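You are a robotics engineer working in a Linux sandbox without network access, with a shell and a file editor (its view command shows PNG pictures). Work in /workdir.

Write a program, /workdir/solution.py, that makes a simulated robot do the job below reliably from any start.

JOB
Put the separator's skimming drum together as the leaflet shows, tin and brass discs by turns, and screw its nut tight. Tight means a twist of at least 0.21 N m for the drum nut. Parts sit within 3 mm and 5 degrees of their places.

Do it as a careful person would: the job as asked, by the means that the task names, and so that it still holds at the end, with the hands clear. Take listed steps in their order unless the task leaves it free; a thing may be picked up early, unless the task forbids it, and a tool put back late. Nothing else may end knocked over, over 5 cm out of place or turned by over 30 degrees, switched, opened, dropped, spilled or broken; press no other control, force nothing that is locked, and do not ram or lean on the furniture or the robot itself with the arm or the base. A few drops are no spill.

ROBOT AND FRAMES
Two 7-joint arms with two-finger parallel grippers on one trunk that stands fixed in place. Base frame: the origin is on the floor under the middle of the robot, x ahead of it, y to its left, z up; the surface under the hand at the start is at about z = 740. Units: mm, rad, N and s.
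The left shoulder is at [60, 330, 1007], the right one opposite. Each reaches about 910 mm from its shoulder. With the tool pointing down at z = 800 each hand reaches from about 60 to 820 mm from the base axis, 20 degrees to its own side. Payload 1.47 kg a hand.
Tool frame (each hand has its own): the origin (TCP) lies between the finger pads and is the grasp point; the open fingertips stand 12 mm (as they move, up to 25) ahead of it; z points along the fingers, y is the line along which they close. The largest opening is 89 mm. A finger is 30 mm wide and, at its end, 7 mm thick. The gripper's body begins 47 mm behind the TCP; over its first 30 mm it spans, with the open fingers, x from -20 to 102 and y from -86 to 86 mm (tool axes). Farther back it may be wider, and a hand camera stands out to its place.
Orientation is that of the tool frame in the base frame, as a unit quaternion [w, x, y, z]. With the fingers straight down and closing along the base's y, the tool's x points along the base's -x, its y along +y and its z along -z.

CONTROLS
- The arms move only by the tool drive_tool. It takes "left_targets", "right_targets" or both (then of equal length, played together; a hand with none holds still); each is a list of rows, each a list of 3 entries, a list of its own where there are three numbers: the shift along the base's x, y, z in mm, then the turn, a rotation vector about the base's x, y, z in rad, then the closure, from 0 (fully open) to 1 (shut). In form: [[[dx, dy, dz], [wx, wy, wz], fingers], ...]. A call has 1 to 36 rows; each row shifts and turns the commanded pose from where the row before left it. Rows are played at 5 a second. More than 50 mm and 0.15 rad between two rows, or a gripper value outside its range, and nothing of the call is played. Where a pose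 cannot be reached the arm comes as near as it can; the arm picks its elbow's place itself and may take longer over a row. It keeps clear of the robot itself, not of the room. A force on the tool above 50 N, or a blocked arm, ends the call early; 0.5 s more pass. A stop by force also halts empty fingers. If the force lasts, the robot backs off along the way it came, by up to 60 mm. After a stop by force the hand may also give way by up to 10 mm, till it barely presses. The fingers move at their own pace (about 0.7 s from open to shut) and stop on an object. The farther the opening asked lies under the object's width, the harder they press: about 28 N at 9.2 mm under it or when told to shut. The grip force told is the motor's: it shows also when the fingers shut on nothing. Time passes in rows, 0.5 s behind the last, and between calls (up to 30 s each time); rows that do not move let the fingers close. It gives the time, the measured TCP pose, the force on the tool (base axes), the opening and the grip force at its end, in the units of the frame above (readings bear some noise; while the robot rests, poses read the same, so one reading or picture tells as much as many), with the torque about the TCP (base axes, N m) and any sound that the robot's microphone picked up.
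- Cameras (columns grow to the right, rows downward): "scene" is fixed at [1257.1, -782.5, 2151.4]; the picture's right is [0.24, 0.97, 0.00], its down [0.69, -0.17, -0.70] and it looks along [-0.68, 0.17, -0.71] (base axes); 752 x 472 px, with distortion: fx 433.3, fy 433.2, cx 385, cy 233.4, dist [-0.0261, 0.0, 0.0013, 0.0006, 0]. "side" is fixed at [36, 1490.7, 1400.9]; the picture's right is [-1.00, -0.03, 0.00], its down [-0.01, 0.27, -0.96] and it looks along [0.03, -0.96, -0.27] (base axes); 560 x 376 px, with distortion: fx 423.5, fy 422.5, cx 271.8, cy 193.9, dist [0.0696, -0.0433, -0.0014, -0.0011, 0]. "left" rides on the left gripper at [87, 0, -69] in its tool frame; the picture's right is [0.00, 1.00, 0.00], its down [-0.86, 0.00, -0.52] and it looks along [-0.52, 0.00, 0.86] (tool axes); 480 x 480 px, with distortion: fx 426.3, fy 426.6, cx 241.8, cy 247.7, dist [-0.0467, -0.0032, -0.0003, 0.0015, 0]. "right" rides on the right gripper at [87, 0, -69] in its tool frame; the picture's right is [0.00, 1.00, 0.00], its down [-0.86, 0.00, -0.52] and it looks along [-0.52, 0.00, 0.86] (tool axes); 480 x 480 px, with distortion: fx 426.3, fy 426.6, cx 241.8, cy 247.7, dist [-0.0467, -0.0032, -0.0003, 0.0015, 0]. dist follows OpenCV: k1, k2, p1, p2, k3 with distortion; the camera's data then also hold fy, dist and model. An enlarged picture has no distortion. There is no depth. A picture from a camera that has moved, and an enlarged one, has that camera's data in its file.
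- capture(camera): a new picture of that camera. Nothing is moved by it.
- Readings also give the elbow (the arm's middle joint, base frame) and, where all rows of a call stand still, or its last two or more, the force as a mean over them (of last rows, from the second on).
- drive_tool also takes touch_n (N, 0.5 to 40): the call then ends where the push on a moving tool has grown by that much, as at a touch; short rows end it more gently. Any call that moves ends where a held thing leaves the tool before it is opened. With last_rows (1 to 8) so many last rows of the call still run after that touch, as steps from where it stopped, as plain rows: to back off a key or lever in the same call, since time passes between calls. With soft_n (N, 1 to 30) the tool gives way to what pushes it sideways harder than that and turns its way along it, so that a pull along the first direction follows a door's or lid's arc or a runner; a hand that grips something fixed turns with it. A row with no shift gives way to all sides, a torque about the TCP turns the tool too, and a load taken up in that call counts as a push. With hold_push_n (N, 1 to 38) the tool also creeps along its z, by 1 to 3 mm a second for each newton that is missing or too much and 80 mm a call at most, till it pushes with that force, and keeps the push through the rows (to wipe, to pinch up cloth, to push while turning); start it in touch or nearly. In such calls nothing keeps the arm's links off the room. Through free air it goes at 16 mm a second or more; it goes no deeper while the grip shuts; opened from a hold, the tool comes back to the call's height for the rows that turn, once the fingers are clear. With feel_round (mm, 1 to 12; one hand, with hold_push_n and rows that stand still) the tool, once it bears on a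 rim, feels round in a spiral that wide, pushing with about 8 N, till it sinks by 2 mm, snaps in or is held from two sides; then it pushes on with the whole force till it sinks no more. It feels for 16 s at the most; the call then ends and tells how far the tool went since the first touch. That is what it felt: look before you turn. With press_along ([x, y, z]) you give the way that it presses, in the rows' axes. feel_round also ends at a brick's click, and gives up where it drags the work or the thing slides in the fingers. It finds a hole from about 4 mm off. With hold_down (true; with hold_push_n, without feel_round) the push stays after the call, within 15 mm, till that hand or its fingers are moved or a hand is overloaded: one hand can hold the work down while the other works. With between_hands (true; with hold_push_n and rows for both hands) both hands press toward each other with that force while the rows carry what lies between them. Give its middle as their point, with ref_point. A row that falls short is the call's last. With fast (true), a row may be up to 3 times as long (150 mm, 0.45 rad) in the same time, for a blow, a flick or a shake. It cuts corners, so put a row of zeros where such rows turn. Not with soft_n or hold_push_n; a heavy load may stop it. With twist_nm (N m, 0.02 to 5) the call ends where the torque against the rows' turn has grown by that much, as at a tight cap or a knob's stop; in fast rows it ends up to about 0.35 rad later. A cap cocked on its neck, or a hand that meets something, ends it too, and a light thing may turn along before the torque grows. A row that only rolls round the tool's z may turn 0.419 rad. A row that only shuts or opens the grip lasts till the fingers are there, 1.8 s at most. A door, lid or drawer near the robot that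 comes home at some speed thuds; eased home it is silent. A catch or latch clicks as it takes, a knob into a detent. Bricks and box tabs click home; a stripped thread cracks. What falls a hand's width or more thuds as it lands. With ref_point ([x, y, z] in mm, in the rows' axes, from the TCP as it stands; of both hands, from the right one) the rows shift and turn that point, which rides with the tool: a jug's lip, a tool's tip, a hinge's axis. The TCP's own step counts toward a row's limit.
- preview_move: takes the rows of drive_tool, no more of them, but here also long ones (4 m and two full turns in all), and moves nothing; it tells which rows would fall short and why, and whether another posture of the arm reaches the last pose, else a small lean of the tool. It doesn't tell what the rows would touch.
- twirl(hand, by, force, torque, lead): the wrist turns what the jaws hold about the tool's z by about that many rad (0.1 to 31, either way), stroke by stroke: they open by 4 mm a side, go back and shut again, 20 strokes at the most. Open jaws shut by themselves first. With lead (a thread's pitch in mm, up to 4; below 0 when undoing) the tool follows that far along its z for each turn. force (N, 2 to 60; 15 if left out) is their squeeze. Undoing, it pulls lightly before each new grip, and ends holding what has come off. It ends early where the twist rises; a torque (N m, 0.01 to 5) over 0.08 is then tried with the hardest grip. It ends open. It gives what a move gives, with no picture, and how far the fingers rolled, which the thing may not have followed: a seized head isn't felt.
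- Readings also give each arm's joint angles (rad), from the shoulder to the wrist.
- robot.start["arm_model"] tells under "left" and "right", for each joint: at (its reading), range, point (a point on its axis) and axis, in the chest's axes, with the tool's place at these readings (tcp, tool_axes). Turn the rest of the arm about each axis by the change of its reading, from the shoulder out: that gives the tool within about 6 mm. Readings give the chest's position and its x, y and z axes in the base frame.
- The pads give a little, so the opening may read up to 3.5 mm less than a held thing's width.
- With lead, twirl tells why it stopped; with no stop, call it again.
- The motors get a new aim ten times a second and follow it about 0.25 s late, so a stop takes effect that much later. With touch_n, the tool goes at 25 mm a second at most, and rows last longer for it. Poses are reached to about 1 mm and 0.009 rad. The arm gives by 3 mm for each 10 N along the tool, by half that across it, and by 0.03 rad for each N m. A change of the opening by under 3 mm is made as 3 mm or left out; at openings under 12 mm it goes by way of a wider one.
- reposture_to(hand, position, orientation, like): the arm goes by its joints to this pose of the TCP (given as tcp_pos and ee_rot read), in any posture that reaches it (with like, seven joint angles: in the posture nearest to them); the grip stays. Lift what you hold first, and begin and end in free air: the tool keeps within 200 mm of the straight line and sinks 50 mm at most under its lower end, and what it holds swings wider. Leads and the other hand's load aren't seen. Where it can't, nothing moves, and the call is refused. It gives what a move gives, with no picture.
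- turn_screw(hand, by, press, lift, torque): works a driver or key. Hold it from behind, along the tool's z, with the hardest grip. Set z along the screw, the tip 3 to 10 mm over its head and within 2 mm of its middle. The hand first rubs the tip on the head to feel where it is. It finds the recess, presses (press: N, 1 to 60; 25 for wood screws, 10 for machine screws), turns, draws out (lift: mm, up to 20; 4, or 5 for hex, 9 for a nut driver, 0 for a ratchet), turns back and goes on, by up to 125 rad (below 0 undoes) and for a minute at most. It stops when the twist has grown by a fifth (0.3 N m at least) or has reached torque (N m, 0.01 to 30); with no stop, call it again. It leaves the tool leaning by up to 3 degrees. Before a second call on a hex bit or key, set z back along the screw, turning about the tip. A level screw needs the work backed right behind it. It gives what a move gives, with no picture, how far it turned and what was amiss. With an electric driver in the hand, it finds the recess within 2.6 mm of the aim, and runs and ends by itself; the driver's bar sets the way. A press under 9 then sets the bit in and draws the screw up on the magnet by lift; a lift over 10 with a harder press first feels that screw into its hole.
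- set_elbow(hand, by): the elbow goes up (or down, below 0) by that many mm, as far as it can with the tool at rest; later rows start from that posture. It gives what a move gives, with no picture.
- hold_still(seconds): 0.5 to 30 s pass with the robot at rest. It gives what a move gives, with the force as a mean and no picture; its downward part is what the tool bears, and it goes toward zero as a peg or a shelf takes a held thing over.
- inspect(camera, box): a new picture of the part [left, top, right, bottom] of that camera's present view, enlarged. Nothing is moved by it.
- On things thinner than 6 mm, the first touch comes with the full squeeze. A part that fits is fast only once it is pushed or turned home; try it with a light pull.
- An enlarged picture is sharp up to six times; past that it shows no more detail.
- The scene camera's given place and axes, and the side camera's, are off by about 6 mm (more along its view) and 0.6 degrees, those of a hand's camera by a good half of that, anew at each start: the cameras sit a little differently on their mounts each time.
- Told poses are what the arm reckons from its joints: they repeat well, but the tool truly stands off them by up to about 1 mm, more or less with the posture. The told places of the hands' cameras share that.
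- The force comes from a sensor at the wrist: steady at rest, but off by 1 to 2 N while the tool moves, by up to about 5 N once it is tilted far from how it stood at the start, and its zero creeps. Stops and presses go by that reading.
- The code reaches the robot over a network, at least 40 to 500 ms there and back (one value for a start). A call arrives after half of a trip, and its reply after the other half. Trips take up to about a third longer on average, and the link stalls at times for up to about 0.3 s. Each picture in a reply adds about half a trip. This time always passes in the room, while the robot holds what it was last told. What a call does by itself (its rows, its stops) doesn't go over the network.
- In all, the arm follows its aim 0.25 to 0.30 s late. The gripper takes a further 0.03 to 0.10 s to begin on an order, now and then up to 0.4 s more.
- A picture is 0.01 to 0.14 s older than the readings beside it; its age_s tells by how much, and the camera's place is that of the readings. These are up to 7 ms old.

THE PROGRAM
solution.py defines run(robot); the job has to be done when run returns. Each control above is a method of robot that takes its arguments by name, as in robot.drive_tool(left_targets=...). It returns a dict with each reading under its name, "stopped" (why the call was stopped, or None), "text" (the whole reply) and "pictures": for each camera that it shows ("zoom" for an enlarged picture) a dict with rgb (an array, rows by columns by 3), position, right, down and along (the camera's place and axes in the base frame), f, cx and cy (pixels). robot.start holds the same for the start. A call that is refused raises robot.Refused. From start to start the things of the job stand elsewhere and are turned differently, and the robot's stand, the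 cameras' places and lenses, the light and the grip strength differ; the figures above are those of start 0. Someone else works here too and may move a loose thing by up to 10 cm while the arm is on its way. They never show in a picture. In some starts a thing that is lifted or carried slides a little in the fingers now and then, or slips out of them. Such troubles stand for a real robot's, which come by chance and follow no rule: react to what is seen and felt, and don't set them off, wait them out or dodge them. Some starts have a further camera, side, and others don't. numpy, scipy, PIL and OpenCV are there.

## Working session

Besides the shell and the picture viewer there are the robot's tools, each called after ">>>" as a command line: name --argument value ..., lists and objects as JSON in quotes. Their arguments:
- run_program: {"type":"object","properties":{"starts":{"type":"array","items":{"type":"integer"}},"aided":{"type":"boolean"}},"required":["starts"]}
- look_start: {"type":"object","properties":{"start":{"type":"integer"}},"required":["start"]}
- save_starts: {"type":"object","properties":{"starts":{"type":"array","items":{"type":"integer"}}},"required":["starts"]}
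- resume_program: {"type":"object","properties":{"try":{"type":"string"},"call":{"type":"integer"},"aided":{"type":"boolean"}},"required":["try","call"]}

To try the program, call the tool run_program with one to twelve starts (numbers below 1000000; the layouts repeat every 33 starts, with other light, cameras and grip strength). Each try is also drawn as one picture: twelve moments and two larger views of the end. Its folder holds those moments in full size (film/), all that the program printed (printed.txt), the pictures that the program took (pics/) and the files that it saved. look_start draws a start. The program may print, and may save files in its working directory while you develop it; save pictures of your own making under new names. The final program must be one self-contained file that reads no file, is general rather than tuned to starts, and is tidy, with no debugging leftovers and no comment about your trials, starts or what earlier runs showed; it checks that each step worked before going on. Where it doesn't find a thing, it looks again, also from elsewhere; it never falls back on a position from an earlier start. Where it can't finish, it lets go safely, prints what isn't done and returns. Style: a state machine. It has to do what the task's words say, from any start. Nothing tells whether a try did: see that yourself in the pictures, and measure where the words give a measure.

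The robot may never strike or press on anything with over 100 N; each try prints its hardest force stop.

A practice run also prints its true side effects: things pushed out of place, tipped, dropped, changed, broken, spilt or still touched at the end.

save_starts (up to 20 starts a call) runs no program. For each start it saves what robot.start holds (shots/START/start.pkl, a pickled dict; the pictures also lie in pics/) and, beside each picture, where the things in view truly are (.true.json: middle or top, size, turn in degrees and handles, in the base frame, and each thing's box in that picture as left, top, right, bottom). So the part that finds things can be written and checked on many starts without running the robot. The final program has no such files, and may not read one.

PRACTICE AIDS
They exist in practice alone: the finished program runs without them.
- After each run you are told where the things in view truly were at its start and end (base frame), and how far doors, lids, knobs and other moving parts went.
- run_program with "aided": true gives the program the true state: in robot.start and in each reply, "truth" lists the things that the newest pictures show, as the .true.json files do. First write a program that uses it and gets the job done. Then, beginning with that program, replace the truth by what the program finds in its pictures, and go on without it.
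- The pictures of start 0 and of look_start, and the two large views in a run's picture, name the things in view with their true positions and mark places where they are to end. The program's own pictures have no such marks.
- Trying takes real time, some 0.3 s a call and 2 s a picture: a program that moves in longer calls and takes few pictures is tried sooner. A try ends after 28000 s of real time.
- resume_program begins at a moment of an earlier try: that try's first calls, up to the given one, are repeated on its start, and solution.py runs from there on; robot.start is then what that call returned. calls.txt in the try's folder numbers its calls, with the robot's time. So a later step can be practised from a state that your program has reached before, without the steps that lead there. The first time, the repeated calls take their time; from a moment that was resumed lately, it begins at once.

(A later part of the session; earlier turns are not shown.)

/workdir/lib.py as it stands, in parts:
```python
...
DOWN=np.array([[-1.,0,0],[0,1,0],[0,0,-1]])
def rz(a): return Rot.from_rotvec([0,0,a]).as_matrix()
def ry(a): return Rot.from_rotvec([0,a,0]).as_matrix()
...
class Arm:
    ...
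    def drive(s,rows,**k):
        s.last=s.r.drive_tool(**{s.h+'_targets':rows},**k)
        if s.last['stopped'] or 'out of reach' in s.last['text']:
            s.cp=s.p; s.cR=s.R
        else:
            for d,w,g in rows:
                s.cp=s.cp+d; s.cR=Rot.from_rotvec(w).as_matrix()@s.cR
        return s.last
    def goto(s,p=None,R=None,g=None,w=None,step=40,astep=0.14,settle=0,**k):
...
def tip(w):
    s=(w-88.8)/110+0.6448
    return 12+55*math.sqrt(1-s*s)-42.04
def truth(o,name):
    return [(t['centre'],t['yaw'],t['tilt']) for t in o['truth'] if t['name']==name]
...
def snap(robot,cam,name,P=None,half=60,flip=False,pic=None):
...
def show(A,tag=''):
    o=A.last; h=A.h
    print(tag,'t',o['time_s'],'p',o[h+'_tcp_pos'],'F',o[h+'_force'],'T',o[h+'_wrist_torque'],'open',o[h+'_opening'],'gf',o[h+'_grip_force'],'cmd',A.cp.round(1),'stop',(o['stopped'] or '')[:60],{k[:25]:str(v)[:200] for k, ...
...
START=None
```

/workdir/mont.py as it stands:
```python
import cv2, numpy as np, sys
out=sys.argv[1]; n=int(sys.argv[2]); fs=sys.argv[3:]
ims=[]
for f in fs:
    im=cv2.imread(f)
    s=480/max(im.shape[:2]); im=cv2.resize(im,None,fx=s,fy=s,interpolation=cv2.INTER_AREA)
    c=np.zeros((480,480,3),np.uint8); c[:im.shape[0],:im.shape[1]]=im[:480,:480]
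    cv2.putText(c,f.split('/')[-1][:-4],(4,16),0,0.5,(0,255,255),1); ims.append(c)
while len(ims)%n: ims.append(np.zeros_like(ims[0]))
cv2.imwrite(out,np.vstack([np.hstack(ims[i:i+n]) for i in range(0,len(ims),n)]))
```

>>> run_program --starts '[0]' --aided true

```text
start 0: the program ran to its end; ended at 227 s after 121 calls; force stops 0; side effects: none; picture: runs/013_start0/film.png
truly, at the start (base frame, mm): sealing ring middle [730.0, 130.0, 762.0], turned -90.0 degrees; tin disc middle [555.0, 125.0, 775.0], turned -90.0 degrees; brass disc middle [555.0, -105.0, 775.0], turned -90.0 degrees; tin disc middle [555.0, 215.0, 775.0], turned -90.0 degrees; brass disc middle [555.0, -195.0, 775.0], turned -90.0 degrees; tin disc middle [640.0, 125.0, 775.0], turned -90.0 degrees; brass disc middle [640.0, -105.0, 775.0], turned -90.0 degrees; tin disc middle [640.0, 215.0, 775.0], turned -90.0 degrees; dividing disc middle [640.0, -195.0, 779.0], turned -90.0 degrees; drum hood middle [730.0, -110.0, 781.0], turned -90.0 degrees; drum nut middle [765.0, -19.0, 758.0], turned 151.0 degrees; drum foot middle [600.0, 10.0, 800.0], turned -90.0 degrees; drying board middle [640.0, 10.0, 763.0], turned -90.0 degrees
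truly, at the end (base frame, mm): sealing ring middle [600.0, 11.0, 774.0], turned -96.0 degrees; tin disc middle [600.0, 10.0, 786.0], turned -90.0 degrees; brass disc middle [600.0, 11.0, 789.0], turned -90.0 degrees; tin disc middle [600.0, 11.0, 793.0], turned -90.0 degrees; brass disc middle [600.0, 11.0, 797.0], turned -90.0 degrees; tin disc middle [600.0, 10.0, 801.0], turned -90.0 degrees; brass disc middle [600.0, 11.0, 805.0], turned -90.0 degrees; tin disc middle [600.0, 10.0, 809.0], turned -90.0 degrees; dividing disc middle [600.0, 10.0, 817.0], turned -96.0 degrees; drum hood middle [600.0, 10.0, 805.0], turned -90.0 degrees; drum nut middle [600.0, 10.0, 850.0], turned 149.0 degrees; drum foot middle [600.0, 10.0, 800.0], turned -90.0 degrees; drying board middle [640.0, 10.0, 763.0], turned -90.0 degrees; skimming drum leaflet middle [909.0, -21.0, 873.0], turned -91.0 degrees; yellow t-shirt middle [643.0, 319.0, 572.0], its own corners (two of the hem, then the upper outer ends) [[564.0, 315.0, 541.0], [636.0, 323.0, 541.0], [692.0, 221.0, 541.0], [588.0, 396.0, 541.0]], the middle of its top edge [727.0, 297.0, 545.0], 21% lying open
{}
[([600.0, 10.0, 790.0], -90.0, 0), ([600.0, 10.0, 798.0], -90.0, 0), ([600.0, 11.0, 809.0], -90.0, 0)]
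[([600.0, 10.0, 790.0], -90.0, 0), ([600.0, 10.0, 797.0], -90.0, 0), ([600.0, 10.0, 805.0], -90.0, 0)]
 t 150.9 p [640.3, 215.5, 784.2] F [0.0, 0.6, 1.8] T [0.0, -0.01, 0.01] open 54.0 gf 19.8 cmd [640. 215. 783.] stop  {}
down t 158.2 p [600.3, 10.3, 820.5] F [0.2, 0.3, 0.7] T [-0.02, 0.04, -0.01] open 54.0 gf 19.6 cmd [600.3  10.3 820.5] stop stopped in row 2 (left hand): the force on the tool changed  {}
[([600.0, 10.0, 786.0], -90.0, 0), ([600.0, 10.0, 794.0], -90.0, 0), ([600.0, 10.0, 802.0], -90.0, 0), ([600.0, 10.0, 811.0], -90.0, 0)]
[([600.0, 10.0, 786.0], -90.0, 0), ([600.0, 10.0, 793.0], -90.0, 0), ([600.0, 10.0, 801.0], -90.0, 0), ([600.0, 10.0, 809.0], -90.0, 0)]
 t 169.5 p [640.2, -195.4, 782.8] F [-0.6, -0.4, 0.4] T [0.07, -0.1, -0.01] open 54.0 gf 19.6 cmd [ 640. -195.  783.] stop  {}
down t 176.7 p [600.9, 10.2, 824.4] F [-0.3, -0.7, 0.8] T [0.08, -0.05, -0.01] open 53.5 gf 16.5 cmd [600.9  10.2 824.4] stop stopped in row 2 (right hand): the force on the tool changed {}
[([600.0, 11.0, 823.0], -95.0, 2)]
[([600.0, 10.0, 817.0], -96.0, 0)]
 t 190.2 p [731.0, -110.7, 785.0] F [-0.7, 0.1, -0.2] T [-0.01, -0.1, -0.01] open 79.5 gf 0.1 cmd [ 730. -110.  785.] stop  {}
 t 191.8 p [731.0, -110.6, 785.0] F [-0.5, 0.5, 0.2] T [-0.01, -0.06, 0.0] open 65.2 gf 27.0 cmd [ 730. -110.  785.] stop  {}
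[([600.0, 10.0, 886.0], -90.0, 0)]
down t 201.5 p [600.7, 9.4, 808.9] F [-0.2, 0.3, 0.4] T [-0.07, 0.0, -0.01] open 65.2 gf 26.9 cmd [600.7   9.4 808.9] stop stopped in row 3 (right hand): the force on the tool changed {}
[([600.0, 10.0, 805.0], -90.0, 0)]
[([600.0, 10.0, 805.0], -90.0, 0)]
 t 208.0 p [731.7, -21.2, 852.3] F [0.1, 0.1, -0.7] T [-0.02, -0.02, 0.01] open 48.4 gf 0.0 cmd [732.2 -20.6 852.8] stop  {}
 t 211.8 p [756.9, -20.2, 782.7] F [-0.1, 0.1, -0.2] T [-0.03, -0.03, 0.0] open 48.4 gf 0.1 cmd [757.2 -20.6 782.8] stop  {}
[757.19208541 -20.64566624 782.79599573]
 t 213.5 p [757.0, -20.2, 782.9] F [0.2, -0.3, -0.2] T [-0.02, -0.02, 0.0] open 29.1 gf 22.7 cmd [757.2 -20.6 782.8] stop  {}
[([765.0, -19.0, 759.0], 149.0, 0)]
[([600.0, 10.0, 863.0], 149.0, 0)]
 t 221.8 p [592.1, 8.6, 874.0] F [0.0, 0.2, -0.6] T [-0.04, -0.07, 0.01] open 29.1 gf 22.1 cmd [592.1   8.6 874. ] stop stopped in row 9 (right hand): the force on the tool changed {}
[([600.0, 10.0, 850.0], 149.0, 0)]
[([600.0, 10.0, 850.0], 149.0, 0)]
[([600.0, 10.0, 850.0], 149.0, 0)]
```

```bash
cd /workdir; R=$(ls -d runs/* | tail -1); cut -c1-170 $R/printed.txt | head -44; python3 mont.py view/a.png 4 $R/s[0-9]*.png; tail -1 $R/calls.txt
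```

```text
 t 5.1 p [702.6, 130.4, 849.6] F [0.2, 0.0, -0.1] T [-0.01, 0.04, 0.0] open 19.9 gf 0.1 cmd [702. 130. 850.] stop  {}
[0.609, 0.897, -0.522, 1.147, 0.429, 1.197, -1.473]
 t 9.8 p [702.5, 129.8, 784.9] F [0.0, 0.1, 0.5] T [-0.04, 0.0, 0.0] open 19.9 gf 0.1 cmd [702.5 129.8 784.9] stop stopped in row 9 (left hand): the force on the tool cha
 t 11.8 p [702.6, 129.8, 784.9] F [0.0, 0.1, 0.2] T [-0.04, 0.0, 0.0] open 8.4 gf 27.7 cmd [702.5 129.8 785.3] stop  {}
[([600.0, 10.0, 862.0], -90.0, 0)]
 t 19.2 p [572.1, 10.6, 834.9] F [-0.4, -0.1, 0.0] T [0.0, -0.06, 0.0] open 8.4 gf 28.0 cmd [572.  10. 835.] stop  {}
[([601.0, 10.0, 812.0], -90.0, 0)]
[([600.0, 10.0, 774.0], -96.0, 0)]
 t 30.3 p [555.0, 125.6, 783.2] F [0.0, 0.2, 0.2] T [-0.05, 0.01, 0.01] open 54.0 gf 19.3 cmd [555. 125. 783.] stop  {}
down t 37.8 p [599.3, 9.8, 801.6] F [-0.1, 0.1, -0.1] T [-0.02, -0.02, 0.01] open 54.0 gf 19.3 cmd [600.  10. 802.] stop  {}
[([600.0, 10.0, 794.0], -90.0, 1)]
[([600.0, 10.0, 786.0], -90.0, 0)]
 t 50.6 p [555.4, -106.0, 783.5] F [-0.3, -0.4, -0.1] T [0.05, -0.04, 0.0] open 54.0 gf 19.7 cmd [ 555. -105.  783.] stop  {}
down t 58.1 p [600.1, 9.8, 802.6] F [-0.5, -0.2, 0.0] T [0.03, -0.08, 0.0] open 54.0 gf 18.8 cmd [600.  10. 802.] stop  {}
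[([600.0, 10.0, 794.0], -90.0, 1)]
[([600.0, 10.0, 790.0], -90.0, 0)]
 t 71.2 p [555.1, 214.8, 782.4] F [0.1, 0.1, 0.0] T [-0.01, 0.03, -0.01] open 54.0 gf 19.7 cmd [555. 215. 783.] stop  {}
down t 79.2 p [599.6, 10.0, 804.7] F [0.2, 0.4, 0.4] T [-0.05, -0.02, 0.0] open 54.0 gf 19.0 cmd [599.6  10.  804.7] stop stopped in row 2 (left hand): the force on the t
[([600.0, 10.0, 786.0], -90.0, 0), ([600.0, 10.0, 797.0], -90.0, 0)]
[([600.0, 10.0, 786.0], -90.0, 0), ([600.0, 10.0, 794.0], -90.0, 0)]
 t 91.4 p [554.9, -194.8, 783.4] F [0.1, -0.2, 0.1] T [0.02, 0.01, 0.0] open 54.0 gf 18.9 cmd [ 555. -195.  783.] stop  {}
down t 99.2 p [600.2, 10.3, 808.6] F [-0.1, -0.4, 0.4] T [0.03, -0.03, -0.01] open 54.0 gf 18.9 cmd [600.2  10.3 808.6] stop stopped in row 2 (right hand): the force on t
[([600.0, 10.0, 790.0], -90.0, 0), ([600.0, 10.0, 800.0], -90.0, 0)]
[([600.0, 10.0, 790.0], -90.0, 0), ([600.0, 10.0, 798.0], -90.0, 0)]
 t 112.4 p [641.0, 124.0, 783.3] F [0.2, -0.1, 0.3] T [-0.01, 0.03, 0.0] open 54.0 gf 19.2 cmd [640. 125. 783.] stop  {}
down t 119.7 p [600.4, 9.1, 811.6] F [0.0, -0.6, -0.2] T [0.03, -0.01, 0.01] open 54.0 gf 19.5 cmd [600.4   9.1 811.6] stop stopped in row 2 (left hand): the force on the
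[([600.0, 10.0, 786.0], -90.0, 0), ([600.0, 10.0, 794.0], -90.0, 1), ([600.0, 9.0, 803.0], -90.0, 1)]
[([600.0, 10.0, 786.0], -90.0, 0), ([600.0, 10.0, 794.0], -90.0, 0), ([600.0, 10.0, 802.0], -90.0, 0)]
 t 131.1 p [639.4, -105.0, 782.8] F [-0.1, -0.2, 0.1] T [0.04, -0.04, -0.01] open 54.0 gf 19.3 cmd [ 640. -105.  783.] stop  {}
down t 138.3 p [599.3, 10.8, 816.4] F [-0.3, -0.1, 0.0] T [0.06, -0.03, -0.01] open 54.0 gf 19.8 cmd [599.3  10.8 816.4] stop stopped in row 2 (right hand): the force on 
[([600.0, 10.0, 790.0], -90.0, 0), ([600.0, 10.0, 798.0], -90.0, 0), ([600.0, 11.0, 809.0], -90.0, 0)]
[([600.0, 10.0, 790.0], -90.0, 0), ([600.0, 10.0, 797.0], -90.0, 0), ([600.0, 10.0, 805.0], -90.0, 0)]
 t 150.9 p [640.3, 215.5, 784.2] F [0.0, 0.6, 1.8] T [0.0, -0.01, 0.01] open 54.0 gf 19.8 cmd [640. 215. 783.] stop  {}
down t 158.2 p [600.3, 10.3, 820.5] F [0.2, 0.3, 0.7] T [-0.02, 0.04, -0.01] open 54.0 gf 19.6 cmd [600.3  10.3 820.5] stop stopped in row 2 (left hand): the force on the
[([600.0, 10.0, 786.0], -90.0, 0), ([600.0, 10.0, 794.0], -90.0, 0), ([600.0, 10.0, 802.0], -90.0, 0), ([600.0, 10.0, 811.0], -90.0, 0)]
[([600.0, 10.0, 786.0], -90.0, 0), ([600.0, 10.0, 793.0], -90.0, 0), ([600.0, 10.0, 801.0], -90.0, 0), ([600.0, 10.0, 809.0], -90.0, 0)]
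 t 169.5 p [640.2, -195.4, 782.8] F [-0.6, -0.4, 0.4] T [0.07, -0.1, -0.01] open 54.0 gf 19.6 cmd [ 640. -195.  783.] stop  {}
down t 176.7 p [600.9, 10.2, 824.4] F [-0.3, -0.7, 0.8] T [0.08, -0.05, -0.01] open 53.5 gf 16.5 cmd [600.9  10.2 824.4] stop stopped in row 2 (right hand): the force on 
[([600.0, 11.0, 823.0], -95.0, 2)]
[([600.0, 10.0, 817.0], -96.0, 0)]
 t 190.2 p [731.0, -110.7, 785.0] F [-0.7, 0.1, -0.2] T [-0.01, -0.1, -0.01] open 79.5 gf 0.1 cmd [ 730. -110.  785.] stop  {}
 t 191.8 p [731.0, -110.6, 785.0] F [-0.5, 0.5, 0.2] T [-0.01, -0.06, 0.0] open 65.2 gf 27.0 cmd [ 730. -110.  785.] stop  {}
[([600.0, 10.0, 886.0], -90.0, 0)]
down t 201.5 p [600.7, 9.4, 808.9] F [-0.2, 0.3, 0.4] T [-0.07, 0.0, -0.01] open 65.2 gf 26.9 cmd [600.7   9.4 808.9] stop stopped in row 3 (right hand): the force on the
121 226.4 s capture
```

View /workdir/view/a.png

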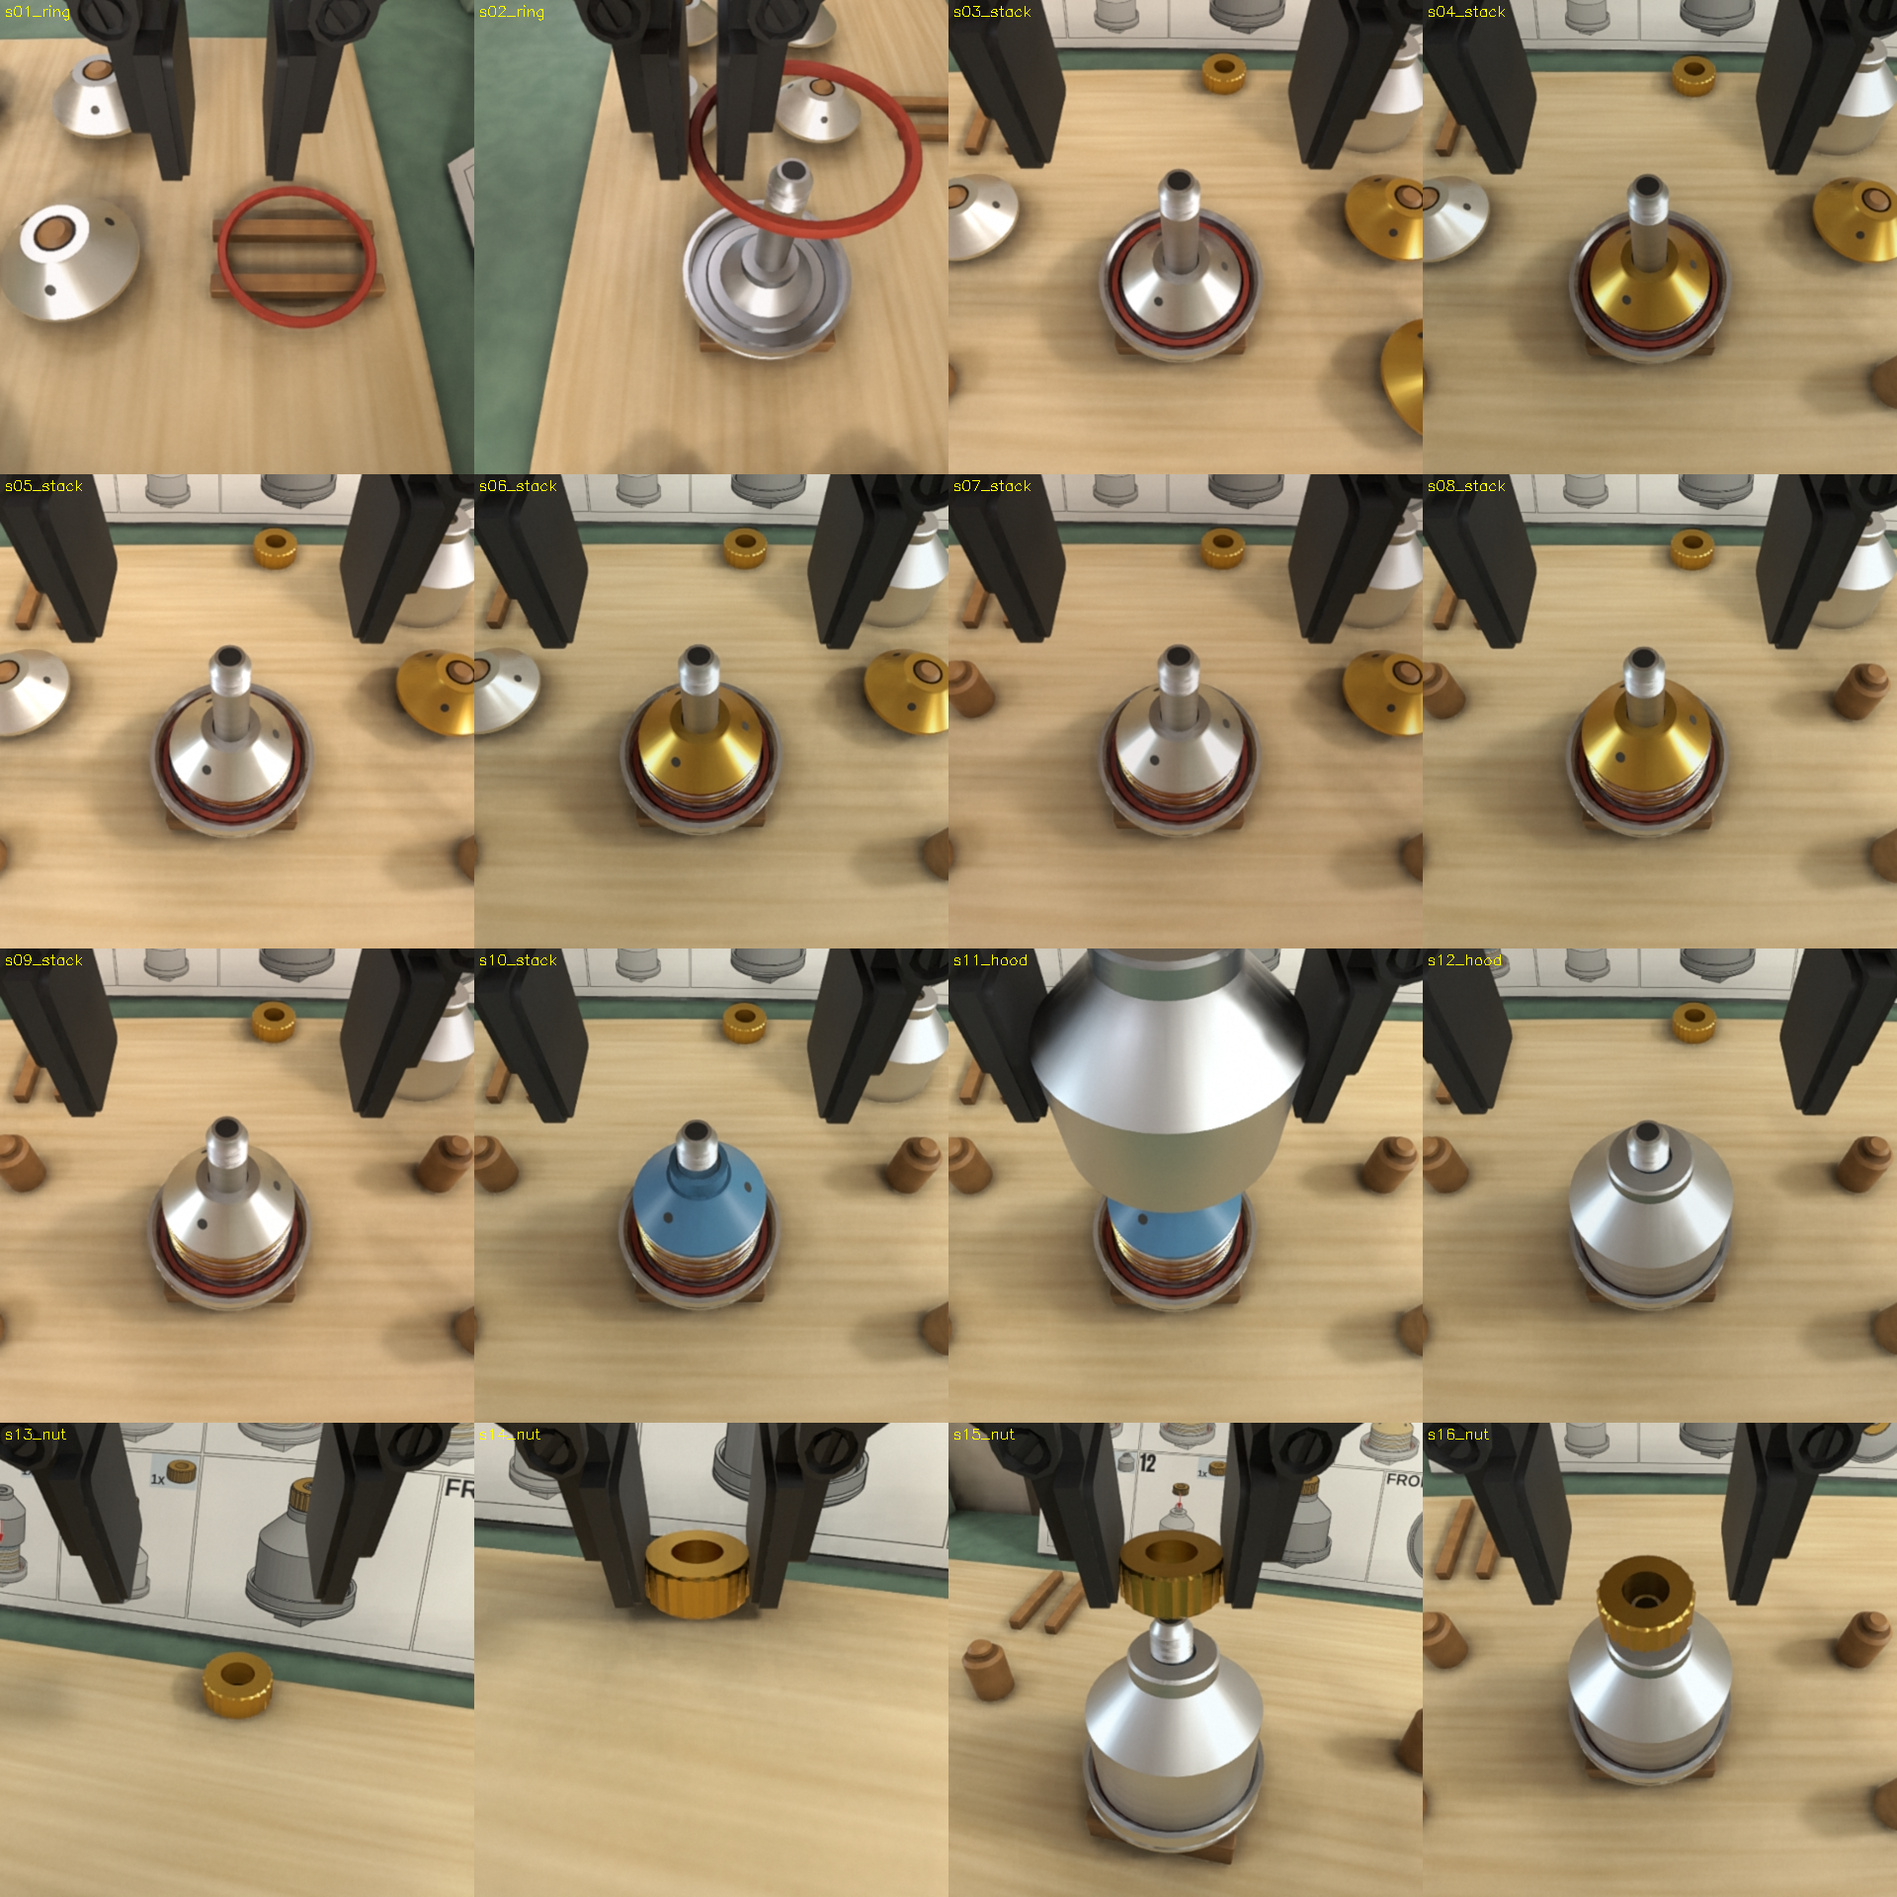

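```bash
cd /workdir; cat > t2.py <<'E'
def run(robot):
    global START; START=robot.start
    robot.start=robot.hold_still(seconds=0.5)
    A=Arm(robot,'right')
    T=lambda: truth(A.last,'drum nut')
    A.goto([600,10,870],settle=3); show(A); print(A.last['right_joint angles'])
    for i in range(4):
        o=robot.twirl(hand='right',by=12,lead=2,torque=0.3,force=15); A.last=o; print(o['text'].split('right_elbow')[1]); show(A); print(T())
        snap(robot,'right','tw')
        if 'twist' in o['text'] or o['stopped']: break
E
cat lib.py t2.py > solution.py
```

```text
(no output)
```

>>> resume_program --try "runs/013_start0" --call 121 --aided true

```text
start 0: the program ran to its end; ended at 418 s after 10 calls; force stops 0; side effects: none; picture: runs/014_start0/film.png
truly, at the start (base frame, mm): sealing ring middle [730.0, 130.0, 762.0], turned -90.0 degrees; tin disc middle [555.0, 125.0, 775.0], turned -90.0 degrees; brass disc middle [555.0, -105.0, 775.0], turned -90.0 degrees; tin disc middle [555.0, 215.0, 775.0], turned -90.0 degrees; brass disc middle [555.0, -195.0, 775.0], turned -90.0 degrees; tin disc middle [640.0, 125.0, 775.0], turned -90.0 degrees; brass disc middle [640.0, -105.0, 775.0], turned -90.0 degrees; tin disc middle [640.0, 215.0, 775.0], turned -90.0 degrees; dividing disc middle [640.0, -195.0, 779.0], turned -90.0 degrees; drum hood middle [730.0, -110.0, 781.0], turned -90.0 degrees; drum nut middle [765.0, -19.0, 758.0], turned 151.0 degrees; drum foot middle [600.0, 10.0, 800.0], turned -90.0 degrees; drying board middle [640.0, 10.0, 763.0], turned -90.0 degrees
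truly, at the end (base frame, mm): sealing ring middle [600.0, 10.0, 774.0], turned -95.0 degrees; tin disc middle [600.0, 9.0, 786.0], turned -88.0 degrees; brass disc middle [600.0, 10.0, 790.0], turned -88.0 degrees; tin disc middle [601.0, 10.0, 794.0], turned -88.0 degrees; brass disc middle [601.0, 10.0, 798.0], turned -88.0 degrees; tin disc middle [601.0, 9.0, 802.0], turned -88.0 degrees; brass disc middle [601.0, 10.0, 806.0], turned -89.0 degrees; tin disc middle [600.0, 9.0, 810.0], turned -88.0 degrees; dividing disc middle [601.0, 10.0, 818.0], turned -95.0 degrees; drum hood middle [600.0, 9.0, 805.0], turned -89.0 degrees; drum nut middle [600.0, 10.0, 841.0], turned 120.0 degrees; drum foot middle [600.0, 10.0, 800.0], turned -89.0 degrees; drying board middle [640.0, 10.0, 763.0], turned -90.0 degrees; skimming drum leaflet middle [909.0, -21.0, 873.0], turned -91.0 degrees; yellow t-shirt middle [643.0, 319.0, 572.0], its own corners (two of the hem, then the upper outer ends) [[564.0, 315.0, 541.0], [636.0, 323.0, 541.0], [692.0, 221.0, 541.0], [588.0, 396.0, 541.0]], the middle of its top edge [727.0, 297.0, 545.0], 21% lying open
 t 229.4 p [599.8, 9.6, 870.7] F [-0.1, 0.1, -0.4] T [-0.01, -0.01, 0.0] open 44.5 gf 0.0 cmd [600.  10. 870.] stop  {}
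[2.957, -1.222, -1.705, 1.307, -1.201, 1.536, -2.047]
: [319.1, -310.1, 1152.0]
chest position: [-0.1, 0.1, 1006.9]
chest axes: [[1.0, 0.0, 0.0], [0.0, 1.0, 0.0], [0.0, 0.0, 1.0]]
fingers rolled: 11.467
strokes: 9
 t 293.7 p [600.0, 10.2, 869.2] F [-0.4, -0.4, -0.7] T [0.06, -0.06, -0.01] open 44.8 gf 0.2 cmd [600.  10. 870.] stop  {'fingers rolled': '11.467', 'strokes': '9'}
[([600.0, 10.0, 847.0], -150.0, 0)]
: [321.0, -312.7, 1148.9]
chest position: [-0.1, 0.1, 1006.9]
chest axes: [[1.0, 0.0, 0.0], [0.0, 1.0, 0.0], [0.0, 0.0, 1.0]]
fingers rolled: 12.008
strokes: 5
 t 344.0 p [599.8, 9.5, 866.3] F [-0.3, 0.1, -0.3] T [-0.01, -0.04, -0.01] open 44.8 gf 0.2 cmd [600.  10. 870.] stop  {'fingers rolled': '12.008', 'strokes': '5'}
[([600.0, 10.0, 844.0], -118.0, 0)]
: [325.0, -319.1, 1141.0]
chest position: [-0.1, 0.1, 1006.9]
chest axes: [[1.0, 0.0, 0.0], [0.0, 1.0, 0.0], [0.0, 0.0, 1.0]]
fingers rolled: 12.008
strokes: 5
 t 393.1 p [599.8, 9.8, 863.2] F [0.1, -0.2, -0.4] T [0.03, 0.01, -0.02] open 44.5 gf 0.1 cmd [600.  10. 870.] stop  {'fingers rolled': '12.008', 'strokes': '5'}
[([600.0, 10.0, 841.0], -91.0, 0)]
: [335.0, -329.1, 1120.0]
chest position: [-0.1, 0.1, 1006.9]
chest axes: [[1.0, 0.0, 0.0], [0.0, 1.0, 0.0], [0.0, 0.0, 1.0]]
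fingers rolled: 2.356
strokes: 3
stopped: the twist at the wrist rose to the torque asked for
 t 418.0 p [599.7, 9.5, 862.4] F [-0.3, -0.6, -0.6] T [0.1, -0.05, -0.02] open 44.0 gf 0.1 cmd [600.  10. 870.] stop the twist at the wrist rose to the torque asked for {'fingers rolled': '2.356', 'strokes': '3'}
[([600.0, 10.0, 841.0], 120.0, 0)]
```

```bash
cd /workdir; tail -4 runs/014_start0/calls.txt; cat > t2.py <<'E'
def run(robot):
    global START; START=robot.start
    robot.start=robot.hold_still(seconds=0.5)
    A=Arm(robot,'right')
    T=lambda: truth(A.last,'drum nut')+truth(A.last,'drum foot')+truth(A.last,'drying board')
    show(A); print(A.last['right_joint angles'], A.last['right_ee_rot'])
    snap(robot,'right','tw')
    A.goto(g=1,settle=3); show(A)
    for i in range(14):
        o=A.drive([[[0,0,0],[0,0,-0.02],1]]+[[[0,0,0],[0,0,0],1]]*2); print(i,o['right_wrist_torque'],o['right_ee_rot'],o['right_grip_force'],T(),[v for k,v in o.items() if 'sound' in k or 'heard' in k])
    print(o['text'])
E
cat lib.py t2.py > solution.py
```

```text
128 393.1 s twirl
129 393.4 s capture
130 418.0 s twirl
131 418.2 s capture
```

>>> resume_program --try "runs/014_start0" --call 131 --aided true

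```text
start 0: the program ran to its end; ended at 442 s after 17 calls; force stops 0; side effects: drum nut is still touched; picture: runs/015_start0/film.png
truly, at the start (base frame, mm): sealing ring middle [730.0, 130.0, 762.0], turned -90.0 degrees; tin disc middle [555.0, 125.0, 775.0], turned -90.0 degrees; brass disc middle [555.0, -105.0, 775.0], turned -90.0 degrees; tin disc middle [555.0, 215.0, 775.0], turned -90.0 degrees; brass disc middle [555.0, -195.0, 775.0], turned -90.0 degrees; tin disc middle [640.0, 125.0, 775.0], turned -90.0 degrees; brass disc middle [640.0, -105.0, 775.0], turned -90.0 degrees; tin disc middle [640.0, 215.0, 775.0], turned -90.0 degrees; dividing disc middle [640.0, -195.0, 779.0], turned -90.0 degrees; drum hood middle [730.0, -110.0, 781.0], turned -90.0 degrees; drum nut middle [765.0, -19.0, 758.0], turned 151.0 degrees; drum foot middle [600.0, 10.0, 800.0], turned -90.0 degrees; drying board middle [640.0, 10.0, 763.0], turned -90.0 degrees
truly, at the end (base frame, mm): sealing ring middle [599.0, 10.0, 774.0], turned -99.0 degrees; drum hood middle [600.0, 9.0, 805.0], turned -94.0 degrees; drum nut middle [600.0, 10.0, 841.0], turned 115.0 degrees; drum foot middle [600.0, 10.0, 800.0], turned -93.0 degrees; drying board middle [640.0, 10.0, 763.0], turned -90.0 degrees; skimming drum leaflet middle [909.0, -21.0, 873.0], turned -91.0 degrees; yellow t-shirt middle [643.0, 319.0, 572.0], its own corners (two of the hem, then the upper outer ends) [[564.0, 315.0, 541.0], [636.0, 323.0, 541.0], [692.0, 221.0, 541.0], [588.0, 396.0, 541.0]], the middle of its top edge [727.0, 297.0, 545.0], 21% lying open
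.0, 0), ([640.0, 10.0, 763.0], -90.0, 0)] []
4 [0.03, -0.06, 0.15] [0.001, 0.972, 0.236, 0.009] 28.5 [([600.0, 10.0, 841.0], 115.0, 0), ([600.0, 10.0, 800.0], -93.0, 0), ([640.0, 10.0, 763.0], -90.0, 0)] []
5 [0.04, -0.06, 0.18] [0.001, 0.974, 0.227, 0.009] 28.4 [([600.0, 10.0, 841.0], 115.0, 0), ([600.0, 10.0, 800.0], -93.0, 0), ([640.0, 10.0, 763.0], -90.0, 0)] []
6 [0.03, -0.04, 0.16] [0.0, 0.976, 0.216, 0.009] 27.7 [([600.0, 10.0, 841.0], 115.0, 0), ([600.0, 10.0, 800.0], -93.0, 0), ([640.0, 10.0, 763.0], -90.0, 0)] []
7 [0.05, -0.02, 0.17] [0.0, 0.978, 0.208, 0.009] 27.6 [([600.0, 10.0, 841.0], 115.0, 0), ([600.0, 10.0, 800.0], -93.0, 0), ([640.0, 10.0, 763.0], -90.0, 0)] []
8 [0.02, -0.02, 0.13] [0.0, 0.98, 0.197, 0.009] 28.3 [([600.0, 10.0, 841.0], 115.0, 0), ([600.0, 10.0, 800.0], -93.0, 0), ([640.0, 10.0, 763.0], -90.0, 0)] []
9 [0.0, -0.02, 0.11] [0.0, 0.982, 0.186, 0.009] 27.8 [([600.0, 10.0, 841.0], 115.0, 0), ([600.0, 10.0, 800.0], -93.0, 0), ([640.0, 10.0, 763.0], -90.0, 0)] []
10 [-0.02, -0.01, 0.11] [-0.001, 0.984, 0.176, 0.009] 28.2 [([600.0, 10.0, 841.0], 115.0, 0), ([600.0, 10.0, 800.0], -93.0, 0), ([640.0, 10.0, 763.0], -90.0, 0)] []
11 [0.0, -0.09, 0.1] [-0.001, 0.986, 0.168, 0.009] 28.5 [([600.0, 10.0, 841.0], 115.0, 0), ([600.0, 10.0, 800.0], -93.0, 0), ([640.0, 10.0, 763.0], -90.0, 0)] []
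12 [0.04, 0.0, 0.06] [0.0, 0.988, 0.156, 0.009] 28.2 [([600.0, 10.0, 841.0], 115.0, 0), ([600.0, 10.0, 800.0], -93.0, 0), ([640.0, 10.0, 763.0], -90.0, 0)] []
13 [0.08, -0.03, 0.07] [0.001, 0.989, 0.149, 0.013] 28.3 [([600.0, 10.0, 841.0], 115.0, 0), ([600.0, 10.0, 800.0], -93.0, 0), ([640.0, 10.0, 763.0], -90.0, 0)] []
time_s: 441.4
left_tcp_pos: [470.1, 289.8, 899.1]
left_ee_rot: [0.0, 0.0, 1.0, 0.001]
left_force: [-0.1, -0.2, -0.6]
left_mean force: [-0.15, -0.21, -0.48]
left_wrist_torque: [0.03, -0.03, 0.0]
left_opening: 64.1
left_grip_force: 0.0
left_joint angles: [0.3, -0.103, -0.199, 2.361, -0.028, 0.883, -3.023]
left_elbow: [83.0, 334.0, 1304.0]
right_tcp_pos: [599.1, 9.7, 861.9]
right_ee_rot: [0.001, 0.989, 0.149, 0.013]
right_force: [-0.1, 0.0, -0.2]
right_mean force: [0.09, -0.02, -0.22]
right_wrist_torque: [0.08, -0.03, 0.07]
right_opening: 29.7
right_grip_force: 28.3
right_joint angles: [2.964, -1.105, -1.866, 1.365, -1.068, 1.395, 0.778]
right_elbow: [333.1, -328.0, 1125.1]
right joints allow a turn about the tool's z of: [2.269, -3.84]
chest position: [-0.1, 0.1, 1006.9]
chest axes: [[1.0, 0.0, 0.0], [0.0, 1.0, 0.0], [0.0, 0.0, 1.0]]
```

```bash
cd /workdir; cat > t2.py <<'E'
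def run(robot):
    global START; START=robot.start
    robot.start=robot.hold_still(seconds=0.5)
    A=Arm(robot,'right')
    T=lambda: [t[1] for t in truth(A.last,'drum nut')+truth(A.last,'drum foot')+truth(A.last,'drying board')]
    snap(robot,'right','tw'); A.goto(settle=1); print(T())
    for tq,f in ((0.22,60),(0.3,60),(0.36,60),(0.42,60),(0.5,60),(0.6,60),(0.8,60)):
        o=robot.twirl(hand='right',by=1.5,torque=tq,force=f,lead=1.5); A.last=o
        print(tq,o['time_s'],o['right_tcp_pos'],o['text'].split('1.0]]')[-1].replace('\n',' | '),T())
E
cat lib.py t2.py > solution.py
```

```text
(no output)
```

>>> resume_program --try "runs/014_start0" --call 131 --aided true

```text
start 0: the program ran to its end; ended at 538 s after 10 calls; force stops 0; side effects: none; picture: runs/016_start0/film.png
truly, at the start (base frame, mm): sealing ring middle [730.0, 130.0, 762.0], turned -90.0 degrees; tin disc middle [555.0, 125.0, 775.0], turned -90.0 degrees; brass disc middle [555.0, -105.0, 775.0], turned -90.0 degrees; tin disc middle [555.0, 215.0, 775.0], turned -90.0 degrees; brass disc middle [555.0, -195.0, 775.0], turned -90.0 degrees; tin disc middle [640.0, 125.0, 775.0], turned -90.0 degrees; brass disc middle [640.0, -105.0, 775.0], turned -90.0 degrees; tin disc middle [640.0, 215.0, 775.0], turned -90.0 degrees; dividing disc middle [640.0, -195.0, 779.0], turned -90.0 degrees; drum hood middle [730.0, -110.0, 781.0], turned -90.0 degrees; drum nut middle [765.0, -19.0, 758.0], turned 151.0 degrees; drum foot middle [600.0, 10.0, 800.0], turned -90.0 degrees; drying board middle [640.0, 10.0, 763.0], turned -90.0 degrees
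truly, at the end (base frame, mm): drum hood middle [600.0, 9.0, 805.0], turned -95.0 degrees; drum nut middle [600.0, 10.0, 841.0], turned 113.0 degrees; drum foot middle [600.0, 10.0, 800.0], turned -93.0 degrees; drying board middle [640.0, 10.0, 763.0], turned -90.0 degrees; skimming drum leaflet middle [909.0, -21.0, 873.0], turned -91.0 degrees; yellow t-shirt middle [643.0, 319.0, 572.0], its own corners (two of the hem, then the upper outer ends) [[564.0, 315.0, 541.0], [636.0, 323.0, 541.0], [692.0, 221.0, 541.0], [588.0, 396.0, 541.0]], the middle of its top edge [727.0, 297.0, 545.0], 21% lying open
[120.0, -89.0, -90.0]
0.22 435.2 [599.9, 9.8, 862.1]  | fingers rolled: 0.192 | strokes: 2 | stopped: the twist at the wrist rose to the torque asked for [116.0, -92.0, -90.0]
0.3 450.0 [599.4, 9.9, 861.6]  | fingers rolled: 0.506 | strokes: 2 | stopped: the twist at the wrist rose to the torque asked for [115.0, -92.0, -90.0]
0.36 465.6 [598.7, 10.4, 861.8]  | fingers rolled: 0.768 | strokes: 2 | stopped: the twist at the wrist rose to the torque asked for [118.0, -89.0, -90.0]
0.42 482.0 [598.8, 9.5, 861.7]  | fingers rolled: 1.501 | strokes: 2 [114.0, -93.0, -90.0]
0.5 497.6 [600.4, 9.8, 861.6]  | fingers rolled: 1.501 | strokes: 2 [114.0, -93.0, -90.0]
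0.6 521.4 [600.1, 9.8, 861.2]  | fingers rolled: 1.501 | strokes: 2 [113.0, -93.0, -90.0]
0.8 537.4 [599.9, 9.8, 860.6]  | fingers rolled: 1.501 | strokes: 2 [113.0, -93.0, -90.0]
```

```bash
cd /workdir; cat > t3.py <<'E'
def run(robot):
    global START; START=robot.start
    L=Arm(robot,'left'); Rr=Arm(robot,'right')
    def cur(): return (L.last if L.last['time_s']>Rr.last['time_s'] else Rr.last)
    Rr.goto([450,-300,1000],DOWN); L.goto([500,30,1080],DOWN)
    o=robot.capture(camera='left'); tr=o['truth']
    L.goto([450,330,1000],DOWN)
    get=lambda n:[np.array(t['centre']) for t in tr if t['name']==n]
    F=get('drum foot')[0]; fx,fy=F[:2]
    PARK={'left':[470,fy+280,900],'right':[470,fy-280,900]}
    def near(n,p,o=None):
        c=truth(o or cur(),n)
        return min(c,key=lambda t:np.linalg.norm(np.array(t[0])-p)) if c else None
    def log(A,tag,n):
        t=near(n,A.p); o=A.last
        print(f"{o['time_s']:6.1f} {n[:8]:8} {tag:6}",None if t is None else ((np.array(t[0])-A.p).round(0).tolist(),t[1],t[2]),o[A.h+'_opening'],o[A.h+'_grip_force'],(o['stopped'] or '')[14:70],[v for k,v in o.items() if 'sound' in k or 'heard' in k] or '')
        if 'left the tool' in (o['stopped'] or ''):
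            A.goto(settle=10); print('   DROPPED',near(n,A.p), 'tcp',A.p); snap(robot,A.h,'drop'); return False
        return True
    Rr.goto(PARK['right'],DOWN)
    ring=np.array([fx+130,fy+120,762])
    Y=rz(math.pi/2)@DOWN
    L.goto([ring[0]-28,ring[1],850],Y,w=20,settle=2)
    o=robot.capture(camera='left'); r2=np.array(near('sealing ring',ring,o)[0]); print('ring',r2-ring); ring=r2
    L.goto([ring[0]-28,ring[1],792],settle=2); L.goto([ring[0]-28,ring[1],780],step=1,touch_n=2)
    L.goto(L.cp+[0,0,0.4],g=1,settle=3); n='sealing ring'; log(L,'grip',n)
    L.goto([ring[0]-28,ring[1],885],step=20)
    if log(L,'lift',n):
        L.goto([fx-28,fy,885],settle=2)
        if log(L,'over',n):
            L.goto([fx-28,fy,833],touch_n=2); log(L,'down',n)
            L.goto(w=14,settle=2); print('    ->',near(n,F))
    L.goto([L.cp[0],L.cp[1],890]); L.goto(R=DOWN)
    tins=[np.array([fx+a,fy+b,775]) for a,b in((-45,115),(-45,205),(40,115),(40,205))]
    brass=[np.array([fx+a,fy-b,775]) for a,b in((-45,115),(-45,205),(40,115),(40,205))]
    seq=[(L,tins[0],'tin disc'),(Rr,brass[0],'brass disc'),(L,tins[1],'tin disc'),(Rr,brass[1],'brass disc'),(L,tins[2],'tin disc'),(Rr,brass[2],'brass disc'),(L,tins[3],'tin disc'),(Rr,brass[3],'dividing disc')]
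    for i,(A,p,n) in enumerate(seq):
        A.goto([p[0],p[1],880],DOWN,w=68)
        o=robot.capture(camera=A.h); q=np.array(near(n,p,o)[0])
        if np.linalg.norm((q-p)[:2])>3: print('MOVED',n,q-p)
        p=q
        A.goto([p[0],p[1],783],settle=3)
        A.goto(w=46,settle=2); log(A,'grip',n)
        A.goto([p[0],p[1],875],step=25)
        if log(A,'lift',n):
            A.goto([fx,fy,875],settle=2)
            if log(A,'over',n):
                A.goto([fx,fy,802],touch_n=3); log(A,'down',n)
                A.goto(w=64,settle=1); print('    ->',near(n,A.p))
        A.goto([A.cp[0],A.cp[1],890]); A.goto(PARK[A.h])
    A=Rr; n='drum hood'
    A.goto([620,fy-130,920],DOWN,w=80); o=robot.capture(camera=A.h); p=np.array(near(n,F,o)[0]); print(n,p,get(n))
    Rn=rz(math.atan2(p[1]+330,p[0]-60)*0.5)@ry(-0.2)@DOWN; ax=Rn[:,2]
    g=np.array([p[0],p[1],766])-ax*tip(65)
    A.goto(g+[-20,0,80],Rn); p2=np.array(near(n,F)[0]); print(p2-p); g=g+p2-p; p=p2
    A.goto(g+[0,0,50]); A.goto(g,settle=3); A.goto(w=55,settle=2); log(A,'grip',n)
    d=np.array([fx-p[0],fy-p[1],0])
    A.goto(g+[-5,0,65],step=25); 
    if log(A,'lift',n):
        A.goto(g+[-40,0,105],step=25); A.goto(g+d+[0,0,105],settle=2)
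        if log(A,'over',n):
            A.goto(g+d+[0,0,15],touch_n=3); log(A,'down',n)
            A.goto(w=76,settle=1); print('    ->',near(n,A.p))
    A.goto([A.cp[0],A.cp[1],900]); n='drum nut'
    o=robot.capture(camera=A.h); print(near(n,F,o),get(n))
    L.goto(PARK['left']); 
E
cat lib.py t3.py > solution.py
```

```text
(no output)
```

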